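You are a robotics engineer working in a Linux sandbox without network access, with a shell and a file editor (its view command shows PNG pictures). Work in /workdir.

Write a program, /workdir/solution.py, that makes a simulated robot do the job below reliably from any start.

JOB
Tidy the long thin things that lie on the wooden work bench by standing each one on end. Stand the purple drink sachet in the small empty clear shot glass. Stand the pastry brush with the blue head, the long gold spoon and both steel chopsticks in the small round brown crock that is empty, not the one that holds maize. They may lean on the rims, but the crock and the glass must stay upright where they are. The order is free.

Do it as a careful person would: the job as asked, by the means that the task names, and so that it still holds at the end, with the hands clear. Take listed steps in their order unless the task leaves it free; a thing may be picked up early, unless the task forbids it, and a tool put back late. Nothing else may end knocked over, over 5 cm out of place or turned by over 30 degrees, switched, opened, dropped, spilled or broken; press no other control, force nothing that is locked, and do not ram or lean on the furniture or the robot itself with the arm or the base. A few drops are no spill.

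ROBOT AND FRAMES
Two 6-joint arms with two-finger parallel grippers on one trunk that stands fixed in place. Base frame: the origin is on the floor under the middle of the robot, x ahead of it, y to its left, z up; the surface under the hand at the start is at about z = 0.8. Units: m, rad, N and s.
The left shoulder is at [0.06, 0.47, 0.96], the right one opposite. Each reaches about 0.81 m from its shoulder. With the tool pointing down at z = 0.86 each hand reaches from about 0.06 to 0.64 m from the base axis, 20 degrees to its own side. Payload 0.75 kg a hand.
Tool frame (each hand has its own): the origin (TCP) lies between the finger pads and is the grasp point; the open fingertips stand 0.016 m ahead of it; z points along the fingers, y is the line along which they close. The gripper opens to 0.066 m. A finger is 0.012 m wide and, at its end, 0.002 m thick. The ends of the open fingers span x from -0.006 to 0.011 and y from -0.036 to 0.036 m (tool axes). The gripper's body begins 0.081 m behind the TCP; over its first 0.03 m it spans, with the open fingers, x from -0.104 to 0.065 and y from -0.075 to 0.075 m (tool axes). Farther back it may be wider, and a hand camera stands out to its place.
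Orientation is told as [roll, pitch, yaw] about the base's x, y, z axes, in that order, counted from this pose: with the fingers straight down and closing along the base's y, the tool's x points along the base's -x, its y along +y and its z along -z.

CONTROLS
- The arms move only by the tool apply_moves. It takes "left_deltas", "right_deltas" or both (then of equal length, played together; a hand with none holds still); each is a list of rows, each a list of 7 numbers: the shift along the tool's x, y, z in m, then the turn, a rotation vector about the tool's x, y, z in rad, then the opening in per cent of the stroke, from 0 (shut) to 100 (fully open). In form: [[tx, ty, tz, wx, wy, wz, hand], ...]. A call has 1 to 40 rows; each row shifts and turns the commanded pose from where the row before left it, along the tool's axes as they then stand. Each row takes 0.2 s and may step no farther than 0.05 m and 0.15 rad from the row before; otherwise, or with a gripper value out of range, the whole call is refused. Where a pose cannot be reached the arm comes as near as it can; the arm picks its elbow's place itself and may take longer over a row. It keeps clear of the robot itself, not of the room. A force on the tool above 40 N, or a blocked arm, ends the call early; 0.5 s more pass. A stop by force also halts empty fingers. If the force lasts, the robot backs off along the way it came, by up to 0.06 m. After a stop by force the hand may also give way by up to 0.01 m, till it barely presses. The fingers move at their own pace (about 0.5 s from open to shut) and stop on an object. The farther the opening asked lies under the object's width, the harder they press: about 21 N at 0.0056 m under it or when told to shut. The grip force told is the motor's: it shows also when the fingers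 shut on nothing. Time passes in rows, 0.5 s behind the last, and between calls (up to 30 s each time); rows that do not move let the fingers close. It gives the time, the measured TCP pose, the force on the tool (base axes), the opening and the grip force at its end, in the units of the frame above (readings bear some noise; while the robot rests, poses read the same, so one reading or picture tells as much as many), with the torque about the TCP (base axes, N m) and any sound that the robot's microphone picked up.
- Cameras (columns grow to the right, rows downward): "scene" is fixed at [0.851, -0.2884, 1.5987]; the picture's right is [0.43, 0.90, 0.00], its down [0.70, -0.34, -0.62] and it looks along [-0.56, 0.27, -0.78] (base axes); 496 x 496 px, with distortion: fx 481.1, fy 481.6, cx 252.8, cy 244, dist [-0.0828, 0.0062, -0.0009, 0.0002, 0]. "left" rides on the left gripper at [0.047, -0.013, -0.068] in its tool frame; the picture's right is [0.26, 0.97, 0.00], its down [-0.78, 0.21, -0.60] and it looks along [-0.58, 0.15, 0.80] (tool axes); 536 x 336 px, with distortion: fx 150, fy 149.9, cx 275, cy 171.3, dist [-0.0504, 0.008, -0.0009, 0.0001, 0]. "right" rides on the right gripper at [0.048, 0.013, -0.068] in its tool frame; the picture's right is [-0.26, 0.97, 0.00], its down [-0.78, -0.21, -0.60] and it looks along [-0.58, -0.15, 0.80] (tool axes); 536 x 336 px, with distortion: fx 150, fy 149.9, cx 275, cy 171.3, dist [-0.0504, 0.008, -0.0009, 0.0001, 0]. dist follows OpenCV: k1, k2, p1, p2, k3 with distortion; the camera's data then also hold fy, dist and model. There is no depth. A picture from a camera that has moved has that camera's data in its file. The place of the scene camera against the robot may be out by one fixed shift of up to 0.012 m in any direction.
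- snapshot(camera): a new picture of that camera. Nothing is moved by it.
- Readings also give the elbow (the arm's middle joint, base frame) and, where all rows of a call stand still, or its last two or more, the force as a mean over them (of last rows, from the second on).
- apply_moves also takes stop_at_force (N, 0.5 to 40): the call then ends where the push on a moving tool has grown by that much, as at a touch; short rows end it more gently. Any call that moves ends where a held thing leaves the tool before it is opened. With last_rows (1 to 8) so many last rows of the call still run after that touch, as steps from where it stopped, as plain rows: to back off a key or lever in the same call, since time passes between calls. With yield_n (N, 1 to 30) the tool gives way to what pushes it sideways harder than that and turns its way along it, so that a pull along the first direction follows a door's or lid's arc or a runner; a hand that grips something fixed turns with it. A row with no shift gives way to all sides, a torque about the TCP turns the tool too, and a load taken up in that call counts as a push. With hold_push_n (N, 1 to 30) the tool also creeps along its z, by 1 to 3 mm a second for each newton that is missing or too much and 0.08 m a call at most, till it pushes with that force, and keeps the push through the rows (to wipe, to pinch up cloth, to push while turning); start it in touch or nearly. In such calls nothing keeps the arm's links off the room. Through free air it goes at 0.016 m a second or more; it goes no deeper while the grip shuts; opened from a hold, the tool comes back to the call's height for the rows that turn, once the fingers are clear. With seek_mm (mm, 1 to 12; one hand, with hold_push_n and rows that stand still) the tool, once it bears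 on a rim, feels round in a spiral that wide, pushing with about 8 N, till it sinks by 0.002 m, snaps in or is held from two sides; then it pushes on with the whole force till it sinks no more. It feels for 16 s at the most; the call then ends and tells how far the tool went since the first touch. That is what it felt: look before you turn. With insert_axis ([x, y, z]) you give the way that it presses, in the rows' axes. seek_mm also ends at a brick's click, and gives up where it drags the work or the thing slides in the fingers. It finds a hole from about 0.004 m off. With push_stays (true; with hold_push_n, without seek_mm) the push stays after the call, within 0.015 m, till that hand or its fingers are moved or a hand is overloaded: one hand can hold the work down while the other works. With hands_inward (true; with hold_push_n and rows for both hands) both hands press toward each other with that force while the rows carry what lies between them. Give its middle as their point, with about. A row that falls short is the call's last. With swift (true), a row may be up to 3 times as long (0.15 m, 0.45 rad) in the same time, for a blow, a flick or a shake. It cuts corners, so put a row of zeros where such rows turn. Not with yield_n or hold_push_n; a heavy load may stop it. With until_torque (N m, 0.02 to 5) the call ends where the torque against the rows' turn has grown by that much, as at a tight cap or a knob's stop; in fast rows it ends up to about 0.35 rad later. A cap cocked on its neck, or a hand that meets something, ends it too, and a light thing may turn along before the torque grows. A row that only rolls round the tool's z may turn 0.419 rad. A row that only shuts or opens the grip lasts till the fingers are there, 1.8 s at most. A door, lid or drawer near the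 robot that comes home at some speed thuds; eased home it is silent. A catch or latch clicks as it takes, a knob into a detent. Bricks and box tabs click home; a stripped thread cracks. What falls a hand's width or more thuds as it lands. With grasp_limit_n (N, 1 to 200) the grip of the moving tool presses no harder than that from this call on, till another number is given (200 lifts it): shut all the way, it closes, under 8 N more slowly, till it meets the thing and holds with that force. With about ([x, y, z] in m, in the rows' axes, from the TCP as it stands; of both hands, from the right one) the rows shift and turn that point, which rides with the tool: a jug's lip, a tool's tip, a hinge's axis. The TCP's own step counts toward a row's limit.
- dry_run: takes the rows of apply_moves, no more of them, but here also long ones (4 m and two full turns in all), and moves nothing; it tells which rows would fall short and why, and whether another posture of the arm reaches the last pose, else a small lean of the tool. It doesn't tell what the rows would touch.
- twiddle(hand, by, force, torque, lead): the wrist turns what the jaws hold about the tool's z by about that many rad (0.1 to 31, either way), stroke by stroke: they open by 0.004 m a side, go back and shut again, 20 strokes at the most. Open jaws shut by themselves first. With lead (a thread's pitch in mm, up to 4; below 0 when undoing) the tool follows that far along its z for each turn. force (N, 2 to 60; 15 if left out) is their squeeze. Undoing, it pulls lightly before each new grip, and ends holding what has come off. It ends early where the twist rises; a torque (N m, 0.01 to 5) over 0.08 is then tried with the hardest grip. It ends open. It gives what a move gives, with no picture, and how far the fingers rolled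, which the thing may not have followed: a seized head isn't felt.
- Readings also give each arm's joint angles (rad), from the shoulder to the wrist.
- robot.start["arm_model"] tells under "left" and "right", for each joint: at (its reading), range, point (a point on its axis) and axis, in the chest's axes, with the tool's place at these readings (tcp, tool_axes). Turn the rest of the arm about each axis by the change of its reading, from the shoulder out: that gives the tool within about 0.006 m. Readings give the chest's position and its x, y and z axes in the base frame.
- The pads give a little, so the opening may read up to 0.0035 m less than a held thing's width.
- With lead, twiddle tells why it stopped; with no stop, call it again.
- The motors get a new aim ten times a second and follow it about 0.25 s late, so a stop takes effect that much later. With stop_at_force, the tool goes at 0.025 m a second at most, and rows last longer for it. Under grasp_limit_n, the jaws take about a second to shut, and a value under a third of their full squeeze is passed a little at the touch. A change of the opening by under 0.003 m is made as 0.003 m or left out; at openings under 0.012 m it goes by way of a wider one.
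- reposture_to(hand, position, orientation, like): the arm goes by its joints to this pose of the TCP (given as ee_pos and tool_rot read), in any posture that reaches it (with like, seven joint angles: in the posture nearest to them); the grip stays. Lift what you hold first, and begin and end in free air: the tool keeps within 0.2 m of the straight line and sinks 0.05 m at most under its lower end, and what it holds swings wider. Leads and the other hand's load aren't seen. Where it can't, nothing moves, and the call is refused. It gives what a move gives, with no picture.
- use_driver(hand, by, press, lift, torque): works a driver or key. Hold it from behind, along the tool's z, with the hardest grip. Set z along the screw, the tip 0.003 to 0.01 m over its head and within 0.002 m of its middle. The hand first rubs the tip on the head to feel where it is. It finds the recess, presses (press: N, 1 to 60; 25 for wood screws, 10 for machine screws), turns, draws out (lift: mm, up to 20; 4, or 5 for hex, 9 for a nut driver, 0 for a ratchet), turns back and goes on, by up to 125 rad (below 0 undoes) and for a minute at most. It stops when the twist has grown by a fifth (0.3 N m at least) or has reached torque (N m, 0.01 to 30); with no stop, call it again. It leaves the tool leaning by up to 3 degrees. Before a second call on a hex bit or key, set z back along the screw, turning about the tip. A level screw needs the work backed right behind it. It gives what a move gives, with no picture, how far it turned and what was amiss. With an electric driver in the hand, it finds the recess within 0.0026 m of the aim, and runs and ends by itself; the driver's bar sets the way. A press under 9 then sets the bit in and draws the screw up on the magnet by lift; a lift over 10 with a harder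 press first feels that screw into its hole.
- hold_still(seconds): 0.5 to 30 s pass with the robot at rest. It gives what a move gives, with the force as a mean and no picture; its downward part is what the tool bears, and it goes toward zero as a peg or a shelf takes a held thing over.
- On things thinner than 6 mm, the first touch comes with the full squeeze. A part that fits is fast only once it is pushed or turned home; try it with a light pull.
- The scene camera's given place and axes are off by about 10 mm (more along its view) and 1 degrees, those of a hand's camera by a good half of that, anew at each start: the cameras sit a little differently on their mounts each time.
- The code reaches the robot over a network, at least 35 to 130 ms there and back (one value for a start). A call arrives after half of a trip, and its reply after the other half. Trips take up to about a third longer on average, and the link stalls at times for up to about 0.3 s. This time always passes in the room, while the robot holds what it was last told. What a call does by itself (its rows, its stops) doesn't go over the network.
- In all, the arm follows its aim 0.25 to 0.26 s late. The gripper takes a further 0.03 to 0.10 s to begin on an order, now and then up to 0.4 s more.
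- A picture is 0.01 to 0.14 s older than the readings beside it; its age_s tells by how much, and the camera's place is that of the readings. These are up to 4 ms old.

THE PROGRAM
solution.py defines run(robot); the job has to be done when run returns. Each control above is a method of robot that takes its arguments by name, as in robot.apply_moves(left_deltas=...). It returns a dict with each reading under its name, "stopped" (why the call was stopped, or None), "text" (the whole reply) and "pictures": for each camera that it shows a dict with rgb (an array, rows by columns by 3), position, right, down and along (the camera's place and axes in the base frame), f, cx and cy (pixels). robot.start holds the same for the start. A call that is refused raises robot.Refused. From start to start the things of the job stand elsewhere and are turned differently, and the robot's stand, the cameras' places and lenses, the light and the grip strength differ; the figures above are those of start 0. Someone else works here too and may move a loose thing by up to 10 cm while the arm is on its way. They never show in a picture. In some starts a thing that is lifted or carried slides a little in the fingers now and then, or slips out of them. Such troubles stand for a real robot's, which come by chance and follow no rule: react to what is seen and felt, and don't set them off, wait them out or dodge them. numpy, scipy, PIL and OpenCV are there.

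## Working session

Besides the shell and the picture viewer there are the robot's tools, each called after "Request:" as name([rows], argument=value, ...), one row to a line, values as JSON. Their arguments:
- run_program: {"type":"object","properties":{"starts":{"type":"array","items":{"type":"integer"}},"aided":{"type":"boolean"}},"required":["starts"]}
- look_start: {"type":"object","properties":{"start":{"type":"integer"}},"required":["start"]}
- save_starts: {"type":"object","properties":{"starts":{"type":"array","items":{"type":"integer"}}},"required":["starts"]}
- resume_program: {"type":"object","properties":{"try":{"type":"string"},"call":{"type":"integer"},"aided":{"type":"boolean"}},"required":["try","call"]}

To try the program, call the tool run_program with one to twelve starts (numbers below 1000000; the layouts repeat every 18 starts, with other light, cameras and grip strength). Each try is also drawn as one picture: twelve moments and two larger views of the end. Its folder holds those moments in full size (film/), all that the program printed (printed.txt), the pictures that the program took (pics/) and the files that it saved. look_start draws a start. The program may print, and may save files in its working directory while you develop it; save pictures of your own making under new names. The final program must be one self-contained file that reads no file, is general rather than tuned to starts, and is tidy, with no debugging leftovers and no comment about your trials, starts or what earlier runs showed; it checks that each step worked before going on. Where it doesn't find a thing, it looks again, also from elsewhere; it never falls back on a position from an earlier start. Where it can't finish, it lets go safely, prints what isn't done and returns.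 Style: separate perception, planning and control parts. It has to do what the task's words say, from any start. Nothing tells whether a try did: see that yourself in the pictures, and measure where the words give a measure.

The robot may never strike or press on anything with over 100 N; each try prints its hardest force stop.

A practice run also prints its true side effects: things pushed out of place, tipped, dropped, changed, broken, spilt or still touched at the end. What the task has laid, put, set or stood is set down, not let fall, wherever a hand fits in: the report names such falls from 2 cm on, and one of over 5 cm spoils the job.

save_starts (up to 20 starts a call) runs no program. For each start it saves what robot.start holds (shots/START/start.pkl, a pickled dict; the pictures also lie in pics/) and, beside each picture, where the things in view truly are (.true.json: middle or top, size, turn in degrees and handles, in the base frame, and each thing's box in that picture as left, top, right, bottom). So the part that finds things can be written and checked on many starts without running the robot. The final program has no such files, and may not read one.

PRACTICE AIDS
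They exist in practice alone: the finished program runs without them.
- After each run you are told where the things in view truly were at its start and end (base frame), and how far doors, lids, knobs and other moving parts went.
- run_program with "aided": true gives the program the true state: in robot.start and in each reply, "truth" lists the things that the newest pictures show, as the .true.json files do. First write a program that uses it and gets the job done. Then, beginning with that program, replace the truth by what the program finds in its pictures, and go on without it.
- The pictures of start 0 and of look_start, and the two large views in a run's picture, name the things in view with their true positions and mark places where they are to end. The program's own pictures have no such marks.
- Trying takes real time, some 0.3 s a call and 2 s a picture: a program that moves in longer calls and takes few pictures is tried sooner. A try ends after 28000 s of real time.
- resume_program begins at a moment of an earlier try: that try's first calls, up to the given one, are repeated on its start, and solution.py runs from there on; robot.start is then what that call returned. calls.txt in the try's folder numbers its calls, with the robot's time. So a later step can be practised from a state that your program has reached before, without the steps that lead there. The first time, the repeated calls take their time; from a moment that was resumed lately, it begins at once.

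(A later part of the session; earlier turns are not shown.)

```bash
cd /workdir; cat src/p5_plan.py
```

```text
# ----------------------------------------------------------------------------------------------------------------
# Planning
# ----------------------------------------------------------------------------------------------------------------

def gripper_balls(opening):
    """Balls (x, y, z, radius; tool frame) that cover the gripper, the fingers' first."""
    balls = []
    for back, radius in zip((0.002, 0.008, 0.018, 0.032, 0.05, 0.075), (0.0015, 0.003, 0.005, 0.008, 0.012, 0.017)):
        edges = (TIP_X[0] - FINGER_FLARE * back + radius, TIP_X[1] + FINGER_FLARE * back - radius)
        balls += [(x, side * (opening / 2 + radius), TIP_Z - back, radius) for x in edges for side in (-1, 1)]
    balls += [(x, y, -0.096, 0.019) for x in (-0.016, 0.016) for y in (-0.06, -0.03, 0.0, 0.03, 0.06)]
    balls += [(0.053, y, -0.08, 0.018) for y in (-0.012, 0.012)]
    balls += [(-0.05, 0.0, -0.115, 0.024), (-0.083, 0.0, -0.107, 0.033)]
    balls += [(0.0, 0.0, -0.125, 0.04), (0.0, 0.0, -0.165, 0.04)]
    return np.array(balls)


FINGER_BALLS = 24
ARM_BALLS = 11


def distance_to_balls(points, balls):
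    middles, radii = balls
    flat = points.reshape(-1, 3)
    parts = np.array_split(flat, 1 + len(flat) // 5000)
    distances = [(spatial.distance.cdist(part, middles) - radii).min(1) for part in parts]
    return np.concatenate(distances).reshape(points.shape[:-1])


def shortfall(have, wanted, least):
    """Zero where there is as much as wanted, one at the least that will do, infinite under that."""
    return np.where(have >= least, (np.maximum(wanted - have, 0.0) / (wanted - least)) ** 2, np.inf)


def grip_axes(side, tilt):
    """A gripped rod's axes in the tool frame: its foot is on this side (x), and the fingers lean toward it."""
    along = np.array([-side * np.cos(tilt), 0.0, -np.sin(tilt)])
    face = np.array([side * np.sin(tilt), 0.0, -np.cos(tilt)])
    return np.stack([along, np.cross(face, along), face], -1)


def tool_for(held, foot, axes):
    """The tool poses that bring a held rod (tool frame) to these feet and axes."""
    tool = axes @ held.axes.T
    return foot - apply(tool, held.foot), tool


@dataclass
class Grasp:
    """A way to take a lying rod, which is `held` in the tool frame.

    In a tight spot the hand may lean to the rod's side by `roll`, and straddle it at a slant of `skew`.
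    """
    hand: str
    rod: Rod
    held: Rod
    station: float
    roll: float
    skew: float
    play: float = 0.005
    posture: np.ndarray = None
    cost: float = 0.0

    @property
    def width(self):
        return 2 * self.rod.kind.half_width(self.station)

    @property
    def span(self):
        """How far apart the fingers are as they meet the rod."""
        return self.width / np.cos(self.skew) + FINGER_WIDTH * abs(np.tan(self.skew))

    @property
    def opening(self):
        return self.span + 2 * self.play

    @property
    def pose(self):
        """The tool's pose as the fingertips meet the bench."""
        axes = self.rod.axes @ about(2, self.skew) @ about(0, self.roll)
        between = self.rod.at(self.station) + self.opening / 2 * abs(np.sin(self.roll)) * UP
        return tool_for(self.held, between - self.station * axes[:, 0], axes)


@dataclass
class Placement:
    rod: Rod
    cost: float


@dataclass
class View:
    posture: np.ndarray
    place: np.ndarray


class Planner:
    """Chooses grasps, places and routes that keep the arms and what they hold clear of everything known."""

    HOVER = 0.045
    RELEASE_GAP = 0.012

    def __init__(self, models, world):
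        self.models, self.world = models, world
        self.random = np.random.default_rng(0)

    def balls(self, hand, q, opening):
        """Middles and radii of balls that cover gripper and arm in these postures."""
        model, gripper = self.models[hand], gripper_balls(opening)
        elbow, wrist, tcp, _, tool = model.frames(q)
        links = [wrist + (elbow - wrist) * k for k in np.linspace(0, 1, 7)]
        links += [elbow + (model.shoulder - elbow) * k for k in np.linspace(0.2, 0.8, ARM_BALLS - 7)]
        middles = [tcp[..., None, :] + gripper[:, :3] @ np.swapaxes(tool, -1, -2), np.stack(links, -2)]
        return np.concatenate(middles, -2), np.r_[gripper[:, 3], [0.036] * 4, [0.045] * (ARM_BALLS - 4)]

    def distance(self, points):
        """How far points are from the clutter, the vessels and what stands in them."""
        things = [self.world.clutter, *self.world.vessels.values(), *self.world.standing]
        return np.min([thing.distance(points) for thing in things], 0)

    def strain(self, hand, q):
        """A cost for postures near a joint's end, or with the elbow or the wrist all but straight or folded."""
        low, high = self.models[hand].limits.T
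        elbow = shortfall(q[..., 2], 0.95, 0.3) + shortfall(-q[..., 2], -2.25, -2.5)
        wrist = shortfall(q[..., 4], 0.6, 0.22) + shortfall(-q[..., 4], -1.7, -1.95)
        return shortfall(np.minimum(q - low, high - q).min(-1), 0.2, 0.07) + elbow + wrist

    def distance_but_for(self, rod, points):
        """How far points are from everything on the bench, but for this lying rod."""
        others = [other for other in self.world.lying if np.linalg.norm(other.middle - rod.middle) > 1e-6]
        return np.min([self.distance(points)] + [other.distance(points) for other in others], 0)

    def crowding(self, hand, q, opening, rod):
        """A cost for how near a hand that works at this lying rod comes to the other things, in these postures."""
        middles, radii = self.balls(hand, q, opening)
        free = self.distance_but_for(rod, middles) - radii
        body = np.minimum(free, middles[..., 2] - radii - BENCH_Z)[:, FINGER_BALLS:]
        return shortfall(free[:, :FINGER_BALLS].min(), 0.01, 0.0005) + 2 * shortfall(body.min(), 0.03, 0.006)

    def grasp(self, hand, rod, side, tilt, station, roll=0.0, skew=0.0):
        """The grasp with these choices and the best opening, or None if the arm has no reach or no room for it."""
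        kind, axes = rod.kind, grip_axes(side, tilt)
        corner = np.mean(TIP_X) if tilt == 0 else TIP_X[int(side * tilt < 0)]
        held = Rod(kind, [corner, 0.0, TIP_Z] + axes @ [-station, 0.0, kind.thickness / 2], axes)
        grasp = Grasp(hand, rod, held, station, roll, skew)
        tcp, tool = grasp.pose
        q = self.models[hand].solve(tcp + np.outer([0.0, 0.5 * self.HOVER, 1.3 * self.HOVER], UP), tool)
        cost = 0.3 * tilt ** 2 + 30 * (station - kind.grips[0]) ** 2 + 5 * abs(roll) + 2 * abs(skew)
        cost += self.strain(hand, q).max()
        if not np.isfinite(cost) or grasp.opening > STROKE:
            return None
        choices = [replace(grasp, play=play, posture=q[0]) for play in ([0.005] if roll else [0.005, 0.008, 0.012])]
        for choice in choices:
            choice.cost = cost + self.crowding(hand, q, choice.opening, rod) + shortfall(choice.play, 0.012, 0.004) / 2
        best = min(choices, key=lambda choice: choice.cost)
        return best if np.isfinite(best.cost) else None

    def grasps(self, rod):
        """The ways to pick a lying rod up so that it can be stood."""
        ends = [rod, rod.reversed()] if rod.kind.reversible else [rod]
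        options = itertools.product(HANDS, ends, (-1, 1), np.radians([-15, 0, 10, 20, 30, 40]), rod.kind.grips)
        return filter(None, itertools.starmap(self.grasp, options))

    def pinches(self, rod):
        """The ways to take hold of a lying rod anywhere along it, the better first."""
        tilts, stations = np.radians([-40, -25, -12, 0, 12, 25, 40]), np.linspace(0.012, rod.kind.length - 0.012, 9)
        rolls, skews = (0.0, 0.2, -0.2), (0.0, 0.35, -0.35, 0.7, -0.7)
        options = itertools.product(HANDS, [rod], (-1, 1), tilts, stations, rolls, skews)
        return sorted(filter(None, itertools.starmap(self.grasp, options)), key=lambda grasp: grasp.cost)

    def shift_cost(self, pinch, pull):
        """A cost for pinching a rod, which may turn it square to the fingers, and moving it just over the bench."""
        rod, (tcp, tool), way = pinch.rod, pinch.pose, np.linspace(0.2 * pull, pull, 5)
        swept = np.linspace(rod.cloud(), pinch.held.placed(tcp, tool).cloud(), 3) + way[:, None, None]
        room = np.minimum(self.distance_but_for(rod, rod.cloud()), 0.006)
        overhang = np.polyval(self.world.edge, swept[..., 1]) - swept[..., 0]
        q = self.models[pinch.hand].solve(tcp + np.vstack([way, pull + self.HOVER * UP]), tool)
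        strain = self.strain(pinch.hand, q).max()
        if not np.isfinite(strain) or overhang.max() > 0.02 or (self.distance_but_for(rod, swept) < room).any():
            return np.inf
        return pinch.cost + strain + self.crowding(pinch.hand, q, pinch.opening, rod)

    def shift(self, rod):
        """For a rod that can't be stood from where it lies: a pinch and a pull to a place where it can, or None."""
        pinches, best, best_cost = self.pinches(rod)[:40], None, np.inf
        for pull in np.multiply.outer([0.05, 0.09], heading(np.arange(12) * np.pi / 6)).reshape(-1, 3):
            costs = [self.shift_cost(pinch, pull) for pinch in pinches]
            plan = min(costs, default=np.inf) < best_cost and self.pick_and_place([rod.shifted(pull)])
            if plan and (cost := min(costs) + plan[0].cost + plan[1].cost) < best_cost:
                best, best_cost = (pinches[np.argmin(costs)], pull), cost
        return best

    def stands(self, kind, vessel):
        """Feet and axes of a rod that stands in the vessel and all but leans on its rim, and a cost for each."""
        grid = np.meshgrid(np.radians(np.arange(0, 360, 15)), np.radians([0, 20, -20, 40, -40, 180, 160, 200]),
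                           kind.lean * np.array([1.0, 1.25, 1.5]))
        bearing, twist, lean = (values.ravel() for values in grid)
        rise, inner = np.array(vessel.kind.heights[-2:]) - vessel.kind.floor, np.array(vessel.kind.inner[-2:])
        rise, inner = rise[rise > 0], inner[rise > 0]
        half = kind.half_width(rise)
        rim = np.sqrt(inner ** 2 - np.outer(np.cos(twist), half) ** 2) - np.outer(np.abs(np.sin(twist)), half)
        offset = (rim - kind.thickness / 2 - 0.0015 - np.outer(np.tan(lean), rise)).min(1)
        face = -heading(bearing + twist)
        upright = np.stack([np.broadcast_to(UP, face.shape), np.cross(face, UP), face], -1)
        axes = turn(np.cross(UP, heading(bearing)) * lean[:, None]) @ upright
        corner = kind.half_width(0.0) * np.abs(axes[:, 2, 1]) + kind.thickness / 2 * np.abs(axes[:, 2, 2])
        floor = np.r_[vessel.centre, BENCH_Z + vessel.kind.floor + 0.002]
        feet = floor + heading(bearing) * offset[:, None] + np.outer(corner, UP)
        cost = 20 * kind.half_width(0.02) * np.sin(twist) ** 2 + 0.15 * (1 - np.cos(twist))
        return feet, axes, cost + 1.5 * (lean / kind.lean - 1) + 0.15 * (1 - np.cos(bearing)) * (vessel.kind == CROCK)

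    @staticmethod
    def drop(home):
        """How far a rod's foot goes down from over the rim to the floor."""
        return home.height - home.floor + 0.02

    @staticmethod
    def retreat(tool):
        """The hand's shift off a rod that it has let go: back and up, to free one that leans into the fingers."""
        return 0.065 * UP - 0.045 * tool[..., 2]

    def room_costs(self, kind, vessel, feet, axes):
        """A cost for how near a rod comes to the wall and to the other rods as it is lowered to these places."""
        cloud = feet[:, None] + kind.cloud() @ np.swapaxes(axes, -1, -2)
        points = cloud[:, None] + np.multiply.outer(np.linspace(0, self.drop(vessel.kind), 9), UP)[:, None]
        wall = vessel.room(points[:, :, kind.cloud()[:, 0] < 0.5 * vessel.kind.height]).min((1, 2)) - kind.thickness / 2
        cost = 2 * shortfall(wall, 0.008, -0.002)
        for other in self.world.standing:
            cost = cost + 3 * shortfall(other.distance(points).min((1, 2)) - kind.thickness / 2, 0.008, -0.02)
        return cost

    def options(self, kind, like=None):
        """The stands that have room, with their costs. Those near a given rod's are preferred."""
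        vessel = self.world.vessels[kind.home]
        feet, axes, cost = self.stands(kind, vessel)
        cost = cost + self.room_costs(kind, vessel, feet, axes)
        if like:
            cost = cost + 2 * np.linalg.norm(axes - like.axes, axis=(1, 2))
        return feet[np.isfinite(cost)], axes[np.isfinite(cost)], cost[np.isfinite(cost)]

    def stops(self, hand, held, feet, axes):
        """Postures on the way down into the vessel and on the way back from the rod, for these stands."""
        tcp, tool = tool_for(held, feet, axes)
        places = [tcp + share * self.drop(held.kind.home) * UP for share in (1.0, 0.65, 0.3, 0.0)]
        places += [tcp + share * self.retreat(tool) for share in (0.5, 1.0)]
        return self.models[hand].solve(np.stack(places, -2), tool[..., None, :, :])

    def placement(self, hand, held, start, options, other=None):
        """The best way to stand a held rod in its vessel, or None. `other` holds the balls of the other arm."""
        feet, axes, cost = options
        q = self.stops(hand, held, feet, axes)
        cost = cost + self.strain(hand, q).max(1) + shortfall(-np.ptp(q[..., 3], axis=1), -0.4, -1.2)
        cost = cost + 0.04 * np.abs(np.nan_to_num(q[:, 0]) - start).sum(1)
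        best = np.argsort(cost)[:60]
        best = best[np.isfinite(cost[best])]
        if not len(best):
            return None
        middles, radii = self.balls(hand, q[best], 2 * held.kind.half_width(0.1) + self.RELEASE_GAP)
        free = np.minimum(self.distance(middles), middles[..., 2] - BENCH_Z)
        free = ((np.minimum(free, distance_to_balls(middles, other)) if other else free) - radii).min(1)
        total = cost[best] + 2 * shortfall(free[:, :FINGER_BALLS].min(1), 0.022, 0.004)
        total = total + 2 * shortfall(free[:, FINGER_BALLS:].min(1), 0.035, 0.008)
        k = best[total.argmin()]
        return Placement(Rod(held.kind, feet[k], axes[k]), total.min()) if np.isfinite(total.min()) else None

    def pick_and_place(self, rods):
        """Of all grasps on these rods of one kind: the one that is best together with its placement, or None."""
        options, best, best_cost = self.options(rods[0].kind), None, np.inf
        for grasp in sorted([grasp for rod in rods for grasp in self.grasps(rod)], key=lambda grasp: grasp.cost):
            if grasp.cost + options[2].min(initial=np.inf) >= best_cost:
                break
            placement = self.placement(grasp.hand, grasp.held, grasp.posture, options)
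            if placement and grasp.cost + placement.cost < best_cost:
                best, best_cost = (grasp, placement), grasp.cost + placement.cost
        return best

    def clearance(self, hand, q, opening, other, held=None):
        """How far the arm and its load are from everything, in these postures. `other` is the other arm's balls."""
        middles, radii = self.balls(hand, q, opening)
        if held:
            tcp, tool = self.models[hand].pose(q)
            stations = np.linspace(0.0, held.kind.length, 10)
            load = tcp[..., None, :] + held.at(stations) @ np.swapaxes(tool, -1, -2)
            middles = np.concatenate([middles, load], -2)
            radii = np.r_[radii, np.maximum(held.kind.half_width(stations + 0.01), 0.006)]
        free = np.minimum(self.distance(middles), middles[..., 2] - BENCH_Z - 0.005) - radii
        return np.minimum(free, distance_to_balls(middles, other) - radii - 0.01).min(-1)

    def route(self, hand, start, goal, opening, other, held=None):
        """A smooth free path of postures, or None. A load is carried low and over the bench."""
        model = self.models[hand]
        low, high = model.limits.T + [[0.08], [-0.08]]
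        low[2], high[2], low[4], high[4] = 0.85, 2.45, 0.25, 1.9
        ends = self.clearance(hand, np.array([start, goal]), opening, other, held)

        def judge(handles, count):
            t = np.linspace(0, 1, count)[:, None]
            paths = ((1 - t) ** 3 * start + t ** 3 * goal
                     + 3 * t * (1 - t) * ((1 - t) * handles[:, None, 0] + t * handles[:, None, 1]))
            tcp, tool = model.pose(paths)
            steps = np.linalg.norm(np.diff(tcp, axis=1), axis=-1) + 0.05 * np.abs(np.diff(paths, axis=1)).sum(-1)
            gone = np.pad(np.cumsum(steps, 1), ((0, 0), (1, 0)))
            allowed = np.minimum(ends[0] - 0.003 + 0.2 * gone, ends[1] - 0.003 + 0.2 * (gone[:, -1:] - gone))
            free = self.clearance(hand, paths, opening, other, held)
            cost = gone[:, -1] + 60 * np.maximum(np.minimum(allowed, 0.04) - free, 0.0).max(1)
            if held:
                middle = tcp + apply(tool, held.middle)
                margin = np.minimum(middle[..., 0] - np.polyval(self.world.edge, middle[..., 1]),
                                    self.world.clutter.distance(middle * [1, 1, 0] + (BENCH_Z + 0.01) * UP))
                cost = cost + (4 * (middle[..., 2] - BENCH_Z) + 15 * np.maximum(0.07 - margin, 0.0)).mean(1)
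            return cost, paths, (np.minimum(allowed, 0.015) - free).max(1)

        straight = np.array([(2 * start + goal) / 3, (start + 2 * goal) / 3])
        paths = judge(straight[None], 80)[1]
        if not held and self.clearance(hand, paths[0], opening, other).min() >= min(0.04, ends.min() - 0.002):
            return paths[0]
        raised = [np.clip(handles - lift * np.array([0, 1, -0.4, 0, 0, 0]), low, high)
                  for handles in (straight, np.array([start, goal])) for lift in (0.0, 0.25, 0.5, 0.9)]
        for scale, slack in ((1.0, 0.0), (1.5, 0.0), (2.0, 0.0), (1.0, 0.003), (3.0, 0.005), (1.5, 0.007)):
            best, spread = np.array(raised), scale * np.array([0.25, 0.25, 0.3, 0.4, 0.3, 0.4])
            for _ in range(6):
                handles = best[self.random.integers(len(best), size=80)] + spread * self.random.normal(size=(80, 2, 6))
                handles = np.concatenate([best, np.clip(handles, low, high)])
                best, spread = handles[np.argsort(judge(handles, 28)[0])[:6]], spread * 0.7
            cost, paths, lack = judge(best, 120)
            if lack.min() <= slack:
                return paths[np.where(lack <= slack, cost, np.inf).argmin()]
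        return None


class Viewfinder:
    """Picks postures from which one hand's camera sees given points well."""

    def __init__(self, planner, hand, mount, picture):
        self.planner, self.hand, self.picture = planner, hand, picture
        self.open = cv2.erode(picture.free.astype(np.float32), np.ones((15, 15)), borderValue=0)
        model, count = planner.models[hand], 200000
        tcp = planner.random.uniform([0.24, -0.2, 0.87], [0.62, 0.62, 1.14], (count, 3)) * [1, SIDE[hand], 1]
        tool = Rotation.from_quat(planner.random.normal(size=(count, 4))).as_matrix()
        q = model.solve(tcp, tool)
        good = (planner.strain(hand, q) < 0.5) & (q[:, 2] > 0.85) & (tool[:, 2, 2] < 0.2)
        self.postures, self.places, self.axes = q[good], (tcp + tool @ mount[0])[good], (tool @ mount[1])[good]

    def choose(self, points, facing, reach, start, other, taken):
        """A view of the points from about `reach` away, or None if there is no free one.

        It looks about along `facing` or against it, and differs from the views from the places taken.
        `other` holds the balls of the other arm.
        """
        rays = points - self.places[:, None]
        shown = (sample(self.open, self.picture.pixels(rays @ self.axes)) > 0.5).mean(1)
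        sight = unit(rays.mean(1))
        distance = np.linalg.norm(rays, axis=-1).mean(1) / reach
        score = shown ** 6 * (0.35 + np.abs(sight @ facing)) * np.minimum(distance ** 2, 1 / distance)
        score *= np.clip(1 - 1.5 * sight[:, 2], 0.3, 1.5) / (1 + 0.07 * np.abs(self.postures - start).sum(1))
        for place in taken:
            score *= np.minimum(np.linalg.norm(sight - unit(points.mean(0) - place), axis=1) / 0.45, 1.0)
        best, best_score = None, 0.0
        for batch in np.split(np.argsort(-score)[:6000], 30):
            if score[batch[0]] <= best_score:
                break
            scores = score[batch] * self.unhindered(batch, points, other)
            if scores.max() > best_score:
                k, best_score = batch[scores.argmax()], scores.max()
                best = View(self.postures[k], self.places[k])
        return best

    def unhindered(self, which, points, other):
        """Zero for postures that are not free, and else less than one by how much of the view is hidden."""
        free = self.planner.clearance(self.hand, self.postures[which], STROKE, other) > 0.03
        shares = np.geomspace(0.08, 0.85, 14)[:, None]
        lines = points[:, None] + (self.places[which, None] - points)[:, :, None] * shares
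        hidden = (np.minimum(self.planner.distance(lines), distance_to_balls(lines, other)) <= 0.003).any(-1)
        return free * (1.001 - hidden.mean(1)) ** 4
```

```bash
cd /workdir; cat src/p6_ctl.py
```

```text
# ----------------------------------------------------------------------------------------------------------------
# Control
# ----------------------------------------------------------------------------------------------------------------

class Setback(Exception):
    """A step did not work."""


class Stop(Setback):
    """The robot ended a move early."""


class Link:
    """Makes the calls that move the arms. It keeps the last readings, and the hands whose commanded poses are known."""

    def __init__(self, robot):
        self.robot, self.readings, self.in_step = robot, robot.start, set()

    def move(self, control, **arguments):
        try:
            self.readings = control(**arguments)
        except self.robot.Refused as refusal:
            raise Setback(f"a move was refused ({refusal})") from refusal
        reason = self.readings["stopped"] or ("out of reach" in self.readings["text"] and "out of reach")
        if reason:
            self.in_step.clear()
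            raise Stop(f"a move was stopped ({reason})")


class Arm:
    """Moves one arm through true postures. It leads each joint by what friction and weight hold it back."""

    FRICTION = np.array([0.003, 0.016, 0.008, 0.003, 0.0035, 0.0033])
    SAG = np.array([0.0, 0.04, 0.025, 0.035, 0.025, 0.0])
    LEARNING = np.array([0.12, 0.25, 0.2, 0.08, 0.1, 0.05])

    def __init__(self, link, hand, model, calibration):
        self.link, self.robot, self.hand, self.model, self.calibration = link, link.robot, hand, model, calibration
        self.friction, self.bias, self.way = self.FRICTION.copy(), np.zeros(6), np.zeros(6)
        self.opening, self.held = STROKE, None
        self.command = self.read()

    def read(self):
        return self.model.posture(self.link.readings[self.hand + "_joint angles"])

    @property
    def posture(self):
        return self.read() + self.calibration.offsets(self.hand)

    @property
    def pose(self):
        return self.model.pose(self.posture)

    @property
    def gap(self):
        return self.link.readings[self.hand + "_opening"]

    def lead(self, q, way):
        points, axes = self.model.joint_axes(q)
        levers = (np.cross(self.model.pose(q)[0][..., None, :] - points, UP) * axes).sum(-1)
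        return self.SAG * levers + self.bias + self.friction * way

    def regain_step(self):
        """Sets the commanded pose anew, for rows count from it and a stop leaves it unknown."""
        self.way = np.zeros(6)
        self.command = self.read() + self.lead(self.read(), self.way)
        tcp, tool = self.model.pose(self.command)
        with suppress(Setback):
            self.link.move(self.robot.reposture_to, hand=self.hand, position=tcp.tolist(),
                           orientation=Rotation.from_matrix(tool @ TOOL_DOWN).as_euler("xyz").tolist(),
                           like=self.model.readings(self.command).tolist())
            self.link.in_step.add(self.hand)

    def send(self, commands, **options):
        """Plays commanded postures, one to a row."""
        for first in range(0, len(commands), 40):
            part = np.vstack([self.command, commands[first:first + 40]])
            tcp, tool = self.model.pose(part)
            back = np.swapaxes(tool[:-1], -1, -2)
            rows = np.c_[apply(back, np.diff(tcp, axis=0)), turn_vector(back @ tool[1:]),
                         np.full(len(back), 100 * min(self.opening / STROKE, 1.0))]
            self.link.move(self.robot.apply_moves, **{self.hand + "_deltas": rows.tolist()}, **options)
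            self.command = part[-1]

    def paced(self, path, speed):
        """The time in rows at which each posture of a path is due, at this speed in m/s."""
        tcp, tool = self.model.pose(path)
        turns = np.linalg.norm(turn_vector(np.swapaxes(tool[:-1], -1, -2) @ tool[1:]), axis=-1)
        steps = np.maximum(np.linalg.norm(np.diff(tcp, axis=0), axis=-1),
                           np.maximum(0.3 * turns, 0.25 * np.abs(np.diff(path, axis=0)).max(-1)))
        return np.r_[0.0, np.cumsum(steps / (0.2 * speed) + 1e-9)]

    def follow(self, path, speed, free=True, **options):
        """Goes through a path of postures with a soft start and end. In free air it learns from what it misses by."""
        if self.hand not in self.link.in_step:
            self.regain_step()
        due = self.paced(path, speed)
        ramp = np.minimum(np.arange(1, np.ceil(due[-1]) + 2), 2)
        pace = np.cumsum(np.minimum(ramp, ramp[::-1]))
        aims = np.stack([np.interp(pace / pace[-1] * due[-1], due, angles) for angles in path.T], -1)
        commands = [self.command]
        for last, aim in zip(np.vstack([path[:1], aims]), aims):
            self.way = np.clip(self.way + (aim - last) / 0.0008, -1.0, 1.0)
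            command = aim - self.calibration.offsets(self.hand) + self.lead(aim, self.way)
            count = int(self.paced(np.array([commands[-1], command]), 0.21)[-1]) + 1
            commands += list(np.linspace(commands[-1], command, count + 1)[1:])
        self.send(np.array(commands[1:]), **options)
        if free:
            miss = self.LEARNING * np.clip(path[-1] - self.posture, -0.01, 0.01) * (np.abs(self.way) == 1)
            self.bias = np.clip(self.bias + miss, -0.025, 0.025)
            self.friction = np.clip(self.friction + miss * self.way, 0.0, 2 * self.FRICTION)

    def glide(self, tcp, tool, speed, start=None, **options):
        """Goes to a pose along a straight line, from where it is or from where it was last aimed."""
        here, axes = (self.pose[0] if start is None else start), self.pose[1] if start is None else tool
        shares = np.linspace(0, 1, 16)[:, None]
        path = self.model.solve(here + shares * (tcp - here), axes @ turn(shares * turn_vector(axes.T @ tool)))
        path[:, [3, 5]] = np.unwrap(np.vstack([self.posture, path])[:, [3, 5]], axis=0)[1:]
        if not np.isfinite(path).all():
            raise Setback(f"the {self.hand} arm can't reach along its way")
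        self.follow(path, speed, **options)

    def settle(self, tcp, tool, speed, tolerance, point=np.zeros(3)):
        """Brings the hand to a pose, till a point that rides with it is within the tolerance of its place.

        Tells whether it got near, which it doesn't where something holds it up.
        """
        for tries in range(5):
            here, axes = self.pose
            miss = np.linalg.norm((here + axes @ point - tcp - tool @ point) * [1.0, 1.0, 0.5])
            near = miss < 0.008
            if miss < tolerance * (1 + 0.15 * tries) or tries >= (4 if near else 2):
                return near
            self.glide(tcp, tool, speed)

    def ease(self):
        """Takes the push off whatever the hand rests on, unless that lifts the hand."""
        pressing, way, height = self.command, self.way, self.pose[0][2]
        self.way = -0.25 * way
        self.send(np.array([self.read() + self.lead(self.read(), self.way)]))
        if self.pose[0][2] > height + 0.001:
            self.way = way
            self.send(np.array([pressing]))

    def grip(self, opening, **options):
        self.opening = opening
        self.send(np.array([self.command] * 3), **options)

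    def look(self):
        data = self.robot.snapshot(camera=self.hand)["pictures"][self.hand]
        return self.calibration.correct(Picture(data, self.hand, self.read()))


class Rig:
    """Both arms, with their calibration and the planner that keeps them clear."""

    SURVEY = ((0.40, -0.35, 1.03, 30, 30, -140), (0.40, 0.02, 1.01, 40, 40, -100), (0.48, 0.015, 1.01, -10, 50, 180),
              (0.38, -0.25, 1.01, 20, 30, 140), (0.44, -0.34, 1.00, 0, 30, 80), (0.49, -0.50, 1.00, 10, 10, -40),
              (0.45, -0.26, 1.01, 10, 20, -20), (0.425, 0.045, 1.03, 40, 30, -30), (0.44, -0.40, 1.01, -10, 30, -160),
              (0.475, -0.175, 1.02, 30, -10, -120))
    REST = (0.30, -0.50, 1.10, 0, 0, 0)

    def __init__(self, robot):
        start = robot.start
        chest = np.array(start["chest position"]), np.array(start["chest axes"])
        models = {hand: ArmModel(start["arm_model"][hand], *chest) for hand in HANDS}
        mounts = {}
        for hand in HANDS:
            camera = Picture(start["pictures"][hand], hand, None)
            tool = Rotation.from_euler("xyz", start[hand + "_tool_rot"]).as_matrix() @ TOOL_DOWN
            mounts[hand] = (camera.place - start[hand + "_ee_pos"]) @ tool, tool.T @ camera.axes
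        self.calibration, link = Calibration(models, mounts), Link(robot)
        self.arms = {hand: Arm(link, hand, models[hand], self.calibration) for hand in HANDS}
        self.world = World(Clutter(np.full((len(Clutter.X), len(Clutter.Y)), 0.93)))
        self.planner = Planner(models, self.world)

    def other(self, arm):
        return self.arms[HANDS[1 - HANDS.index(arm.hand)]]

    def balls(self, arm):
        return self.planner.balls(arm.hand, arm.posture, STROKE)

    def mirrored(self, arm, pose):
        """The posture for a pose (place, and angles in degrees) that is given for the right hand."""
        x, y, z, roll, pitch, yaw = pose
        flip = -SIDE[arm.hand]
        tool = Rotation.from_euler("xyz", [flip * roll, pitch, flip * yaw], degrees=True).as_matrix() @ TOOL_DOWN
        return arm.model.solve(np.array([x, flip * y, z]), tool)

    def travel(self, arm, goal):
        """Goes to a posture by a free way. Friction alone can read as a push, so after a stop it tries more slowly."""
        other = self.balls(self.other(arm))
        for speed in (0.1 if arm.held else 0.19, 0.06):
            path = self.planner.route(arm.hand, arm.posture, goal, max(arm.opening, arm.gap), other, arm.held)
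            if path is None:
                raise Setback(f"no free way for the {arm.hand} arm")
            try:
                return arm.follow(path, speed)
            except Stop as stop:
                if "force" not in str(stop) or speed == 0.06:
                    raise

    def rest(self, arm):
        goal = self.mirrored(arm, self.REST)
        if np.abs(goal - arm.posture).max() > 0.1:
            self.travel(arm, goal)

    def survey(self):
        """Pictures of the whole bench from both hands."""
        pictures = []
        for arm in self.arms.values():
            self.rest(self.other(arm))
            arm.opening = STROKE
            for pose in self.SURVEY:
                with suppress(Setback):
                    self.travel(arm, self.mirrored(arm, pose))
                pictures.append(arm.look())
        self.rest(arm)
        return pictures

    def calibrate(self, pictures):
        """Calibrates from a survey's pictures. Tells whether enough matched points bear the result out."""
        agreeing = self.calibration.fit(pictures)
        self.viewfinders = {hand: Viewfinder(self.planner, hand, self.calibration.mount(hand),
                                             next(p for p in pictures if p.hand == hand)) for hand in HANDS}
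        return agreeing >= 300

    def post(self, arm, points, facing, reach, busy, taken):
        """Takes the arm to where its camera sees these points, clear of the busy balls and away from places taken."""
        taken = list(taken)
        for _ in range(3):
            goal = self.viewfinders[arm.hand].choose(points, facing, reach, arm.posture, busy, taken)
            if goal is None:
                break
            taken.append(goal.place)
            arm.opening = STROKE
            with suppress(Setback):
                return self.travel(arm, goal.posture)
        raise Setback(f"no good place for the {arm.hand} camera")

    def inspect(self, points, count, taken):
        """Pictures of these points from above, from new places, without what stands in the vessels."""
        arm, pictures = self.arms["right" if points[:, 1].mean() < 0 else "left"], []
        self.rest(self.other(arm))
        for _ in range(count):
            self.post(arm, points, UP, 0.29, self.balls(self.other(arm)), [p.place for p in [*taken, *pictures]])
            pictures.append(arm.look())
            for rod in self.world.standing:
                pictures[-1].blank(rod.at(rod.kind.marks), 0.018)
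        return pictures
```

```bash
cd /workdir; cat src/p7_job.py
```

```text
class Picking:
    """One hand takes one lying rod."""

    UNMOVED = 0.3

    def __init__(self, rig, grasp):
        self.rig, self.planner, self.grasp, self.kind = rig, rig.planner, grasp, grasp.rod.kind
        self.arm = rig.arms[grasp.hand]

    def hover(self):
        """Takes the open hand over the rod."""
        arm, (tcp, tool) = self.arm, self.grasp.pose
        self.rig.rest(self.rig.other(arm))
        arm.opening = STROKE
        self.rig.travel(arm, arm.model.solve(tcp + self.planner.HOVER * UP, tool))

    def aim(self):
        """Makes sure that the rod still lies under the hand, and corrects the grasp by what the hand's camera shows."""
        rod, evidence, shown = fit_lying(self.grasp.rod, [self.arm.look()], 0.0)
        if mean_evidence(evidence, shown) < self.UNMOVED:
            raise Setback("it no longer lies where it was seen")
        self.grasp = replace(self.grasp, rod=rod)

    def touch_down(self):
        """Lowers the hand over the rod's place on the bench till it no longer follows its command.

        A hand that leans sideways keeps its light push, for it has to sink as the fingers close.
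        """
        arm, (tcp, tool) = self.arm, self.grasp.pose
        last = tcp + 0.012 * UP
        arm.settle(last, tool, 0.06, 0.002)
        for height in (0.001, -0.002, -0.004, -0.006):
            arm.glide(tcp + height * UP, tool, 0.03, start=last, free=False)
            last = tcp + height * UP
            if height < 0 and arm.pose[0][2] - last[2] > 0.0018:
                break
        if not self.grasp.roll:
            arm.ease()

    def rise(self, height=Planner.HOVER):
        tcp, tool = self.arm.pose
        self.arm.glide(tcp + height * UP, tool, 0.05)

    def gripping(self):
        """Whether the fingers stand about as far apart as the rod is wide."""
        return max(0.002, self.grasp.width - 0.007) < self.arm.gap < self.grasp.span + 0.004

    def still_holds(self):
        """Whether the rod is still there when the fingers have had the time to close."""
        with suppress(Setback):
            self.arm.grip(0.0)
        return self.gripping()

    def pick(self):
        arm = self.arm
        arm.opening = self.grasp.opening
        try:
            self.touch_down()
            arm.grip(0.0, grasp_limit_n=self.kind.squeeze)
            if arm.gap > self.grasp.width + 0.002:
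                arm.grip(0.0)
            if not self.gripping():
                raise Setback(f"the fingers closed to {arm.gap:.4f} m, which is not its width")
        except Setback:
            self.leave()
            raise
        arm.held = self.grasp.held

    def leave(self):
        """Leaves the rod lying on the bench."""
        self.arm.held = None
        self.arm.grip(self.grasp.opening)
        self.rise()

    def shift(self, pull):
        """Takes the rod, carries it by this pull just over the bench, and lays it down."""
        self.hover()
        self.aim()
        self.pick()
        self.grasp = replace(self.grasp, rod=self.grasp.rod.shifted(pull))
        try:
            self.rise(0.008)
            self.touch_down()
        finally:
            self.leave()


class Handling(Picking):
    """One try at standing one rod in its vessel. One hand works, and the other one's camera watches."""

    SEEN = 0.25

    def __init__(self, rig, grasp, stand):
        super().__init__(rig, grasp)
        self.stand, self.watcher = stand, rig.other(self.arm)
        self.vessel = rig.world.vessels[self.kind.home]
        self.drop = self.planner.drop(self.kind.home) * UP
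        self.background = None

    def post_watcher(self, taken):
        """Takes the watcher to a place, not one of those taken, from which it sees the rod come over the vessel."""
        arm, stand = self.arm, self.stand
        postures = np.vstack([arm.posture, self.planner.stops(arm.hand, self.grasp.held, stand.foot, stand.axes)])
        middles, radii = self.planner.balls(arm.hand, postures, 0.04)
        line = stand.at(np.linspace(0.0, self.kind.length, 10)) + self.drop
        busy = np.vstack([*middles, line]), np.r_[np.tile(radii, len(postures)), np.zeros(len(line))]
        self.rig.post(self.watcher, np.vstack([self.vessel.top, line[:6:2]]), stand.axes[:, 1], 0.19, busy, taken)

    def take(self, posts_taken):
        """Grips the rod, and has the watcher take its picture of the vessel without it."""
        self.hover()
        self.post_watcher(posts_taken)
        self.aim()
        self.pick()
        self.background = self.watcher.look()

    def watch(self):
        """How the watcher sees the rod sit in the fingers, or None if it doesn't see it, and the watcher's picture."""
        picture = self.watcher.look()
        held, evidence = fit_held(self.grasp.held, self.arm.pose, self.vessel, (self.background, picture))
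        return held if evidence >= self.SEEN else None, picture

    def carry(self):
        """Brings the rod over its vessel, and corrects for how it has moved in the fingers, till it hangs right."""
        arm = self.arm
        for tolerance in (0.003, 0.004, 0.006, 0.008):
            tcp, tool = tool_for(arm.held, self.stand.foot, self.stand.axes)
            goal = arm.model.solve(tcp + self.drop, tool)
            if np.abs(goal - arm.posture).max() > 0.25:
                self.rig.travel(arm, goal)
            arm.settle(tcp + self.drop, tool, 0.05, 0.002, arm.held.foot)
            if not self.gripping():
                raise Setback("it slipped out of the fingers")
            held, picture = self.watch()
            if held is None:
                raise Setback("the other hand's camera doesn't see it over its vessel")
            if np.linalg.norm(held.foot - arm.held.foot) < tolerance:
                if has_moved(self.vessel, picture):
                    raise Setback(f"the {self.vessel.kind.name} is no longer in its place")
                return
            arm.held = held
            placement = self.planner.placement(arm.hand, held, arm.posture, self.planner.options(self.kind, self.stand),
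                                               self.rig.balls(self.watcher))
            if placement is None:
                raise Setback("it can't be stood as it now sits in the fingers")
            self.stand = placement.rod
        raise Setback("it keeps moving in the fingers")

    def lower(self):
        """Lowers the rod to the vessel's floor. If it doesn't go in, it is raised again."""
        arm = self.arm
        tcp, tool = tool_for(arm.held, self.stand.foot, self.stand.axes)
        try:
            for height in (0.6 * self.drop, 0.012 * UP):
                if not arm.settle(tcp + height, tool, 0.05, 0.002, arm.held.foot):
                    self.rig.world.standing.append(self.stand)
                    raise Setback("something is in its way down")
            arm.glide(tcp, tool, 0.03, start=tcp + 0.012 * UP, free=False)
            arm.ease()
            held, _ = self.watch()
            if held and self.vessel.room(held.placed(*arm.pose).at_height(self.vessel.top[2] - 1e-6)) < -0.004:
                arm.held = held
                raise Setback("it missed the vessel's mouth")
        except Setback:
            if self.still_holds():
                arm.glide(tcp + self.drop, tool, 0.05)
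            raise

    def let_go(self):
        """Opens the fingers and draws them off, if there is room."""
        arm = self.arm
        arm.held = None
        arm.grip(self.grasp.width + self.planner.RELEASE_GAP)
        tcp, tool = arm.pose
        goal = tcp + self.planner.retreat(tool)
        postures = arm.model.solve(np.array([tcp, goal]), tool)
        if np.isfinite(postures).all():
            here, there = self.planner.clearance(arm.hand, postures, arm.opening, self.rig.balls(self.watcher))
            if there > min(here - 0.005, 0.0):
                arm.glide(goal, tool, 0.05)

    def put_back(self):
        """Lays the rod down where it was taken from. If it doesn't get there, it tries again from higher up."""
        arm, (tcp, tool) = self.arm, self.grasp.pose
        for _ in range(3):
            with suppress(Setback):
                self.rig.rest(self.watcher)
            with suppress(Setback):
                self.rig.travel(arm, arm.model.solve(tcp + self.planner.HOVER * UP, tool))
                self.touch_down()
                return self.leave()
            if arm.held is None or not self.still_holds():
                break
            with suppress(Setback):
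                self.rise()
        else:
            self.sink()
        self.let_go()

    def sink(self):
        """Lowers the hand till the rod, or the hand, meets whatever lies below."""
        tcp, tool = self.arm.pose
        middles, radii = self.rig.balls(self.arm)
        lowest = min(self.arm.held.placed(tcp, tool).cloud()[:, 2].min(), (middles[:, 2] - radii).min())
        with suppress(Setback):
            self.arm.glide(tcp - (lowest - BENCH_Z - 0.01) * UP, tool, 0.025, free=False, stop_at_force=12.0)

    def standing(self):
        """The rod as the watcher sees it stand in the vessel, or None."""
        rod, evidence = fit_standing(self.stand, self.vessel, (self.background, self.watcher.look()))
        return rod if evidence >= self.SEEN else None


class Job:
    """Finds the things and has them stood in their vessels one by one. After a setback it looks again and retries."""

    FOUND, HINT = 0.33, 0.2

    def __init__(self, robot):
        self.rig = Rig(robot)
        self.world = self.rig.world
        self.todo, self.unconfirmed = list(JOB), []
        self.leads, self.posts = {}, {kind: [] for kind in JOB}
        self.mosaic, self.ever_found = None, []

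    def take_stock(self):
        """Looks over the whole bench, calibrates, and finds the vessels, the rods and the clutter."""
        world, pictures = self.world, self.rig.survey()
        if not self.rig.calibrate(pictures):
            pictures += self.rig.survey()
            if not self.rig.calibrate(pictures):
                raise Setback("the hands' pictures don't agree with each other")
        self.mosaic = Mosaic(pictures)
        world.edge = self.mosaic.edge
        self.map_clutter()
        for kind in (CROCK, GLASS):
            self.find_vessel(kind, pictures, (world.edge[1] + 0.02, -0.6), (0.68, 0.6))
        for kind in JOB:
            rod, evidence = self.mosaic.find_lying(kind, world.things)
            if evidence >= self.FOUND:
                world.lying.append(rod)
            elif rod:
                self.leads[kind] = rod.middle
        self.map_clutter()

    def map_clutter(self):
        self.ever_found += [thing for thing in self.world.things if thing not in self.ever_found]
        self.world.clutter = self.mosaic.clutter(self.ever_found)

    def around(self, place, taken=()):
        """Pictures of the bench around a place."""
        x = np.clip(place[0], np.polyval(self.world.edge, place[1]) + 0.08, 0.56)
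        middle = np.array([x, np.clip(place[1], -0.52, 0.52), BENCH_Z])
        return self.rig.inspect(middle + 0.11 * heading(np.arange(6) * np.pi / 3), 3, taken)

    def find_vessel(self, kind, pictures, low, high):
        """Finds an empty vessel between these corners. Till one clearly leads, it looks at the best ones again."""
        for again in (0, 1, 0, None):
            found = [(vessel, score) for vessel, score in vessel_candidates(kind, pictures, low, high)
                     if (is_clear(vessel, pictures) if kind.clear else not holds_maize(vessel, pictures))]
            scores = [score for _, score in found] + [0.0, 0.0]
            if scores[0] > (0.12 if again is None else max(0.17, 1.5 * scores[1])):
                self.world.vessels[kind] = found[0][0]
                return
            if again is not None and again < len(found):
                pictures = pictures + self.around(found[again][0].top, pictures)
        self.world.vessels.pop(kind, None)

    def recheck_vessel(self, kind):
        """Finds a vessel anew, in case that it was moved with all that stands in it."""
        old = self.world.vessels[kind]
        self.find_vessel(kind, self.around(old.top), old.centre - 0.13, old.centre + 0.13)
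        shift = self.world.vessels.get(kind, old).top - old.top
        for rod in self.world.standing:
            rod.foot = rod.foot + shift * (rod.kind.home == kind)

    def search(self, kind, places):
        """Looks for a lying rod that isn't known yet, around one place after another. Follows up what it half sees."""
        places, pictures, hints = list(places), [], 2
        while places:
            pictures += self.around(places.pop(0), pictures)
            rod, evidence = Mosaic(pictures, self.world.edge).find_lying(kind, self.world.things)
            if evidence >= self.FOUND:
                self.world.lying.append(rod)
                self.map_clutter()
                return True
            if evidence >= self.HINT and hints:
                places.insert(0, rod.middle)
                hints -= 1
        return False

    def lying(self, kind):
        """The lying rods of this kind. If none is known, the whole bench is searched, first where one was last seen."""
        if not any(rod.kind == kind for rod in self.world.lying):
            lead = self.leads.get(kind, self.world.vessels[kind.home].top)
            strip = [np.array([np.polyval(self.world.edge, y) + 0.13, y, BENCH_Z]) for y in np.linspace(-0.48, 0.48, 6)]
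            self.search(kind, [lead] + sorted(strip, key=lambda place: np.linalg.norm(place - lead)))
        return [rod for rod in self.world.lying if rod.kind == kind]

    def take_up(self, rods):
        """Grips the best placed of these rods. From then on it no longer counts as lying where it was found."""
        plan = self.rig.planner.pick_and_place(rods)
        rod = min(rods, key=lambda rod: np.linalg.norm(rod.middle - plan[0].rod.middle)) if plan else rods[0]
        self.world.lying.remove(rod)
        self.leads[rod.kind] = rod.middle
        if plan is None:
            self.bring_out(rod)
            raise Setback("it was hemmed in, and had to be laid elsewhere first")
        handling = Handling(self.rig, plan[0], plan[1].rod)
        handling.take(self.posts[rod.kind])
        return handling

    def bring_out(self, rod):
        """Moves a rod to where a hand can take it and stand it."""
        plan = self.rig.planner.shift(rod)
        if plan is None:
            raise Setback("no way was found to take it and stand it")
        pinch, pull = plan
        Picking(self.rig, pinch).shift(pull)
        self.leads[rod.kind] = rod.middle + pull

    def stand_up(self, handling):
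        """Stands the gripped rod in its vessel. If that fails, the rod is laid back, or sought where it slipped."""
        kind, arm = handling.kind, handling.arm
        try:
            handling.rise()
            handling.carry()
            handling.lower()
        except Setback:
            if handling.still_holds():
                self.posts[kind].append(handling.background.place)
                handling.put_back()
                self.recheck_vessel(kind.home)
                raise
            lost = arm.held.placed(*arm.pose)
            self.leads[kind] = lost.middle
            handling.let_go()
            over_vessel = handling.vessel.polar(lost.foot)[0] < kind.home.outer[-1] and lost.axes[2, 0] > 0.7
            standing = handling.standing() if over_vessel else None
            if standing is None:
                raise
        else:
            handling.let_go()
            standing = handling.standing()
        self.world.standing.append(standing or handling.stand)
        if standing is None:
            if self.search(kind, [handling.vessel.top]):
                self.world.standing.pop()
                self.recheck_vessel(kind.home)
                raise Setback("it fell out of its vessel")
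            self.unconfirmed.append(kind)
        elif standing.distance(handling.stand.at(kind.length)) > 0.02:
            self.world.standing.append(handling.stand)

    def check_bench(self):
        """Looks around the vessels for rods that have fallen out, and puts these on the list again."""
        for vessel in list(self.world.vessels.values()):
            mosaic = Mosaic(self.around(vessel.top), self.world.edge)
            for kind in dict.fromkeys(kind for kind in JOB if kind.home == vessel.kind and kind not in self.todo):
                rod, evidence = mosaic.find_lying(kind, self.world.things)
                if evidence >= self.FOUND - 0.05 and self.search(kind, [rod.middle]):
                    self.todo.append(kind)

    def work(self):
        """Goes through the list in up to three rounds, each with a few tries for a thing and a look at the result."""
        for _ in range(3):
            setbacks = Counter()
            while due := [kind for kind in self.todo if kind.home in self.world.vessels and setbacks[kind] < 4]:
                kind = due[0]
                try:
                    rods = self.lying(kind)
                    if not rods:
                        setbacks[kind] += 4
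                        raise Setback("it was not found on the bench")
                    self.stand_up(self.take_up(rods))
                    self.todo.remove(kind)
                except Setback as setback:
                    print(f"Setback with the {kind.name}: {setback}.")
                    setbacks[kind] += 1
            self.check_bench()
            if not self.todo:
                break

    def finish(self):
        """Takes the hands clear and tells what isn't done."""
        for arm in self.rig.arms.values():
            try:
                self.rig.rest(arm)
            except Setback as setback:
                print(f"The {arm.hand} arm is not at rest: {setback}.")
        for kind in self.todo:
            print(f"Not done: a {kind.name} doesn't stand in the {kind.home.name}.")
        for kind in self.unconfirmed:
            print(f"Not confirmed: a {kind.name} was let go in the {kind.home.name}, but wasn't seen there afterwards.")
        if not self.todo and not self.unconfirmed:
            print("Done: each thing was seen to stand in its vessel.")


def run(robot):
    job = Job(robot)
    try:
        job.take_stock()
        job.work()
    except Setback as setback:
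        print(f"Can't go on: {setback}.")
    job.finish()
```

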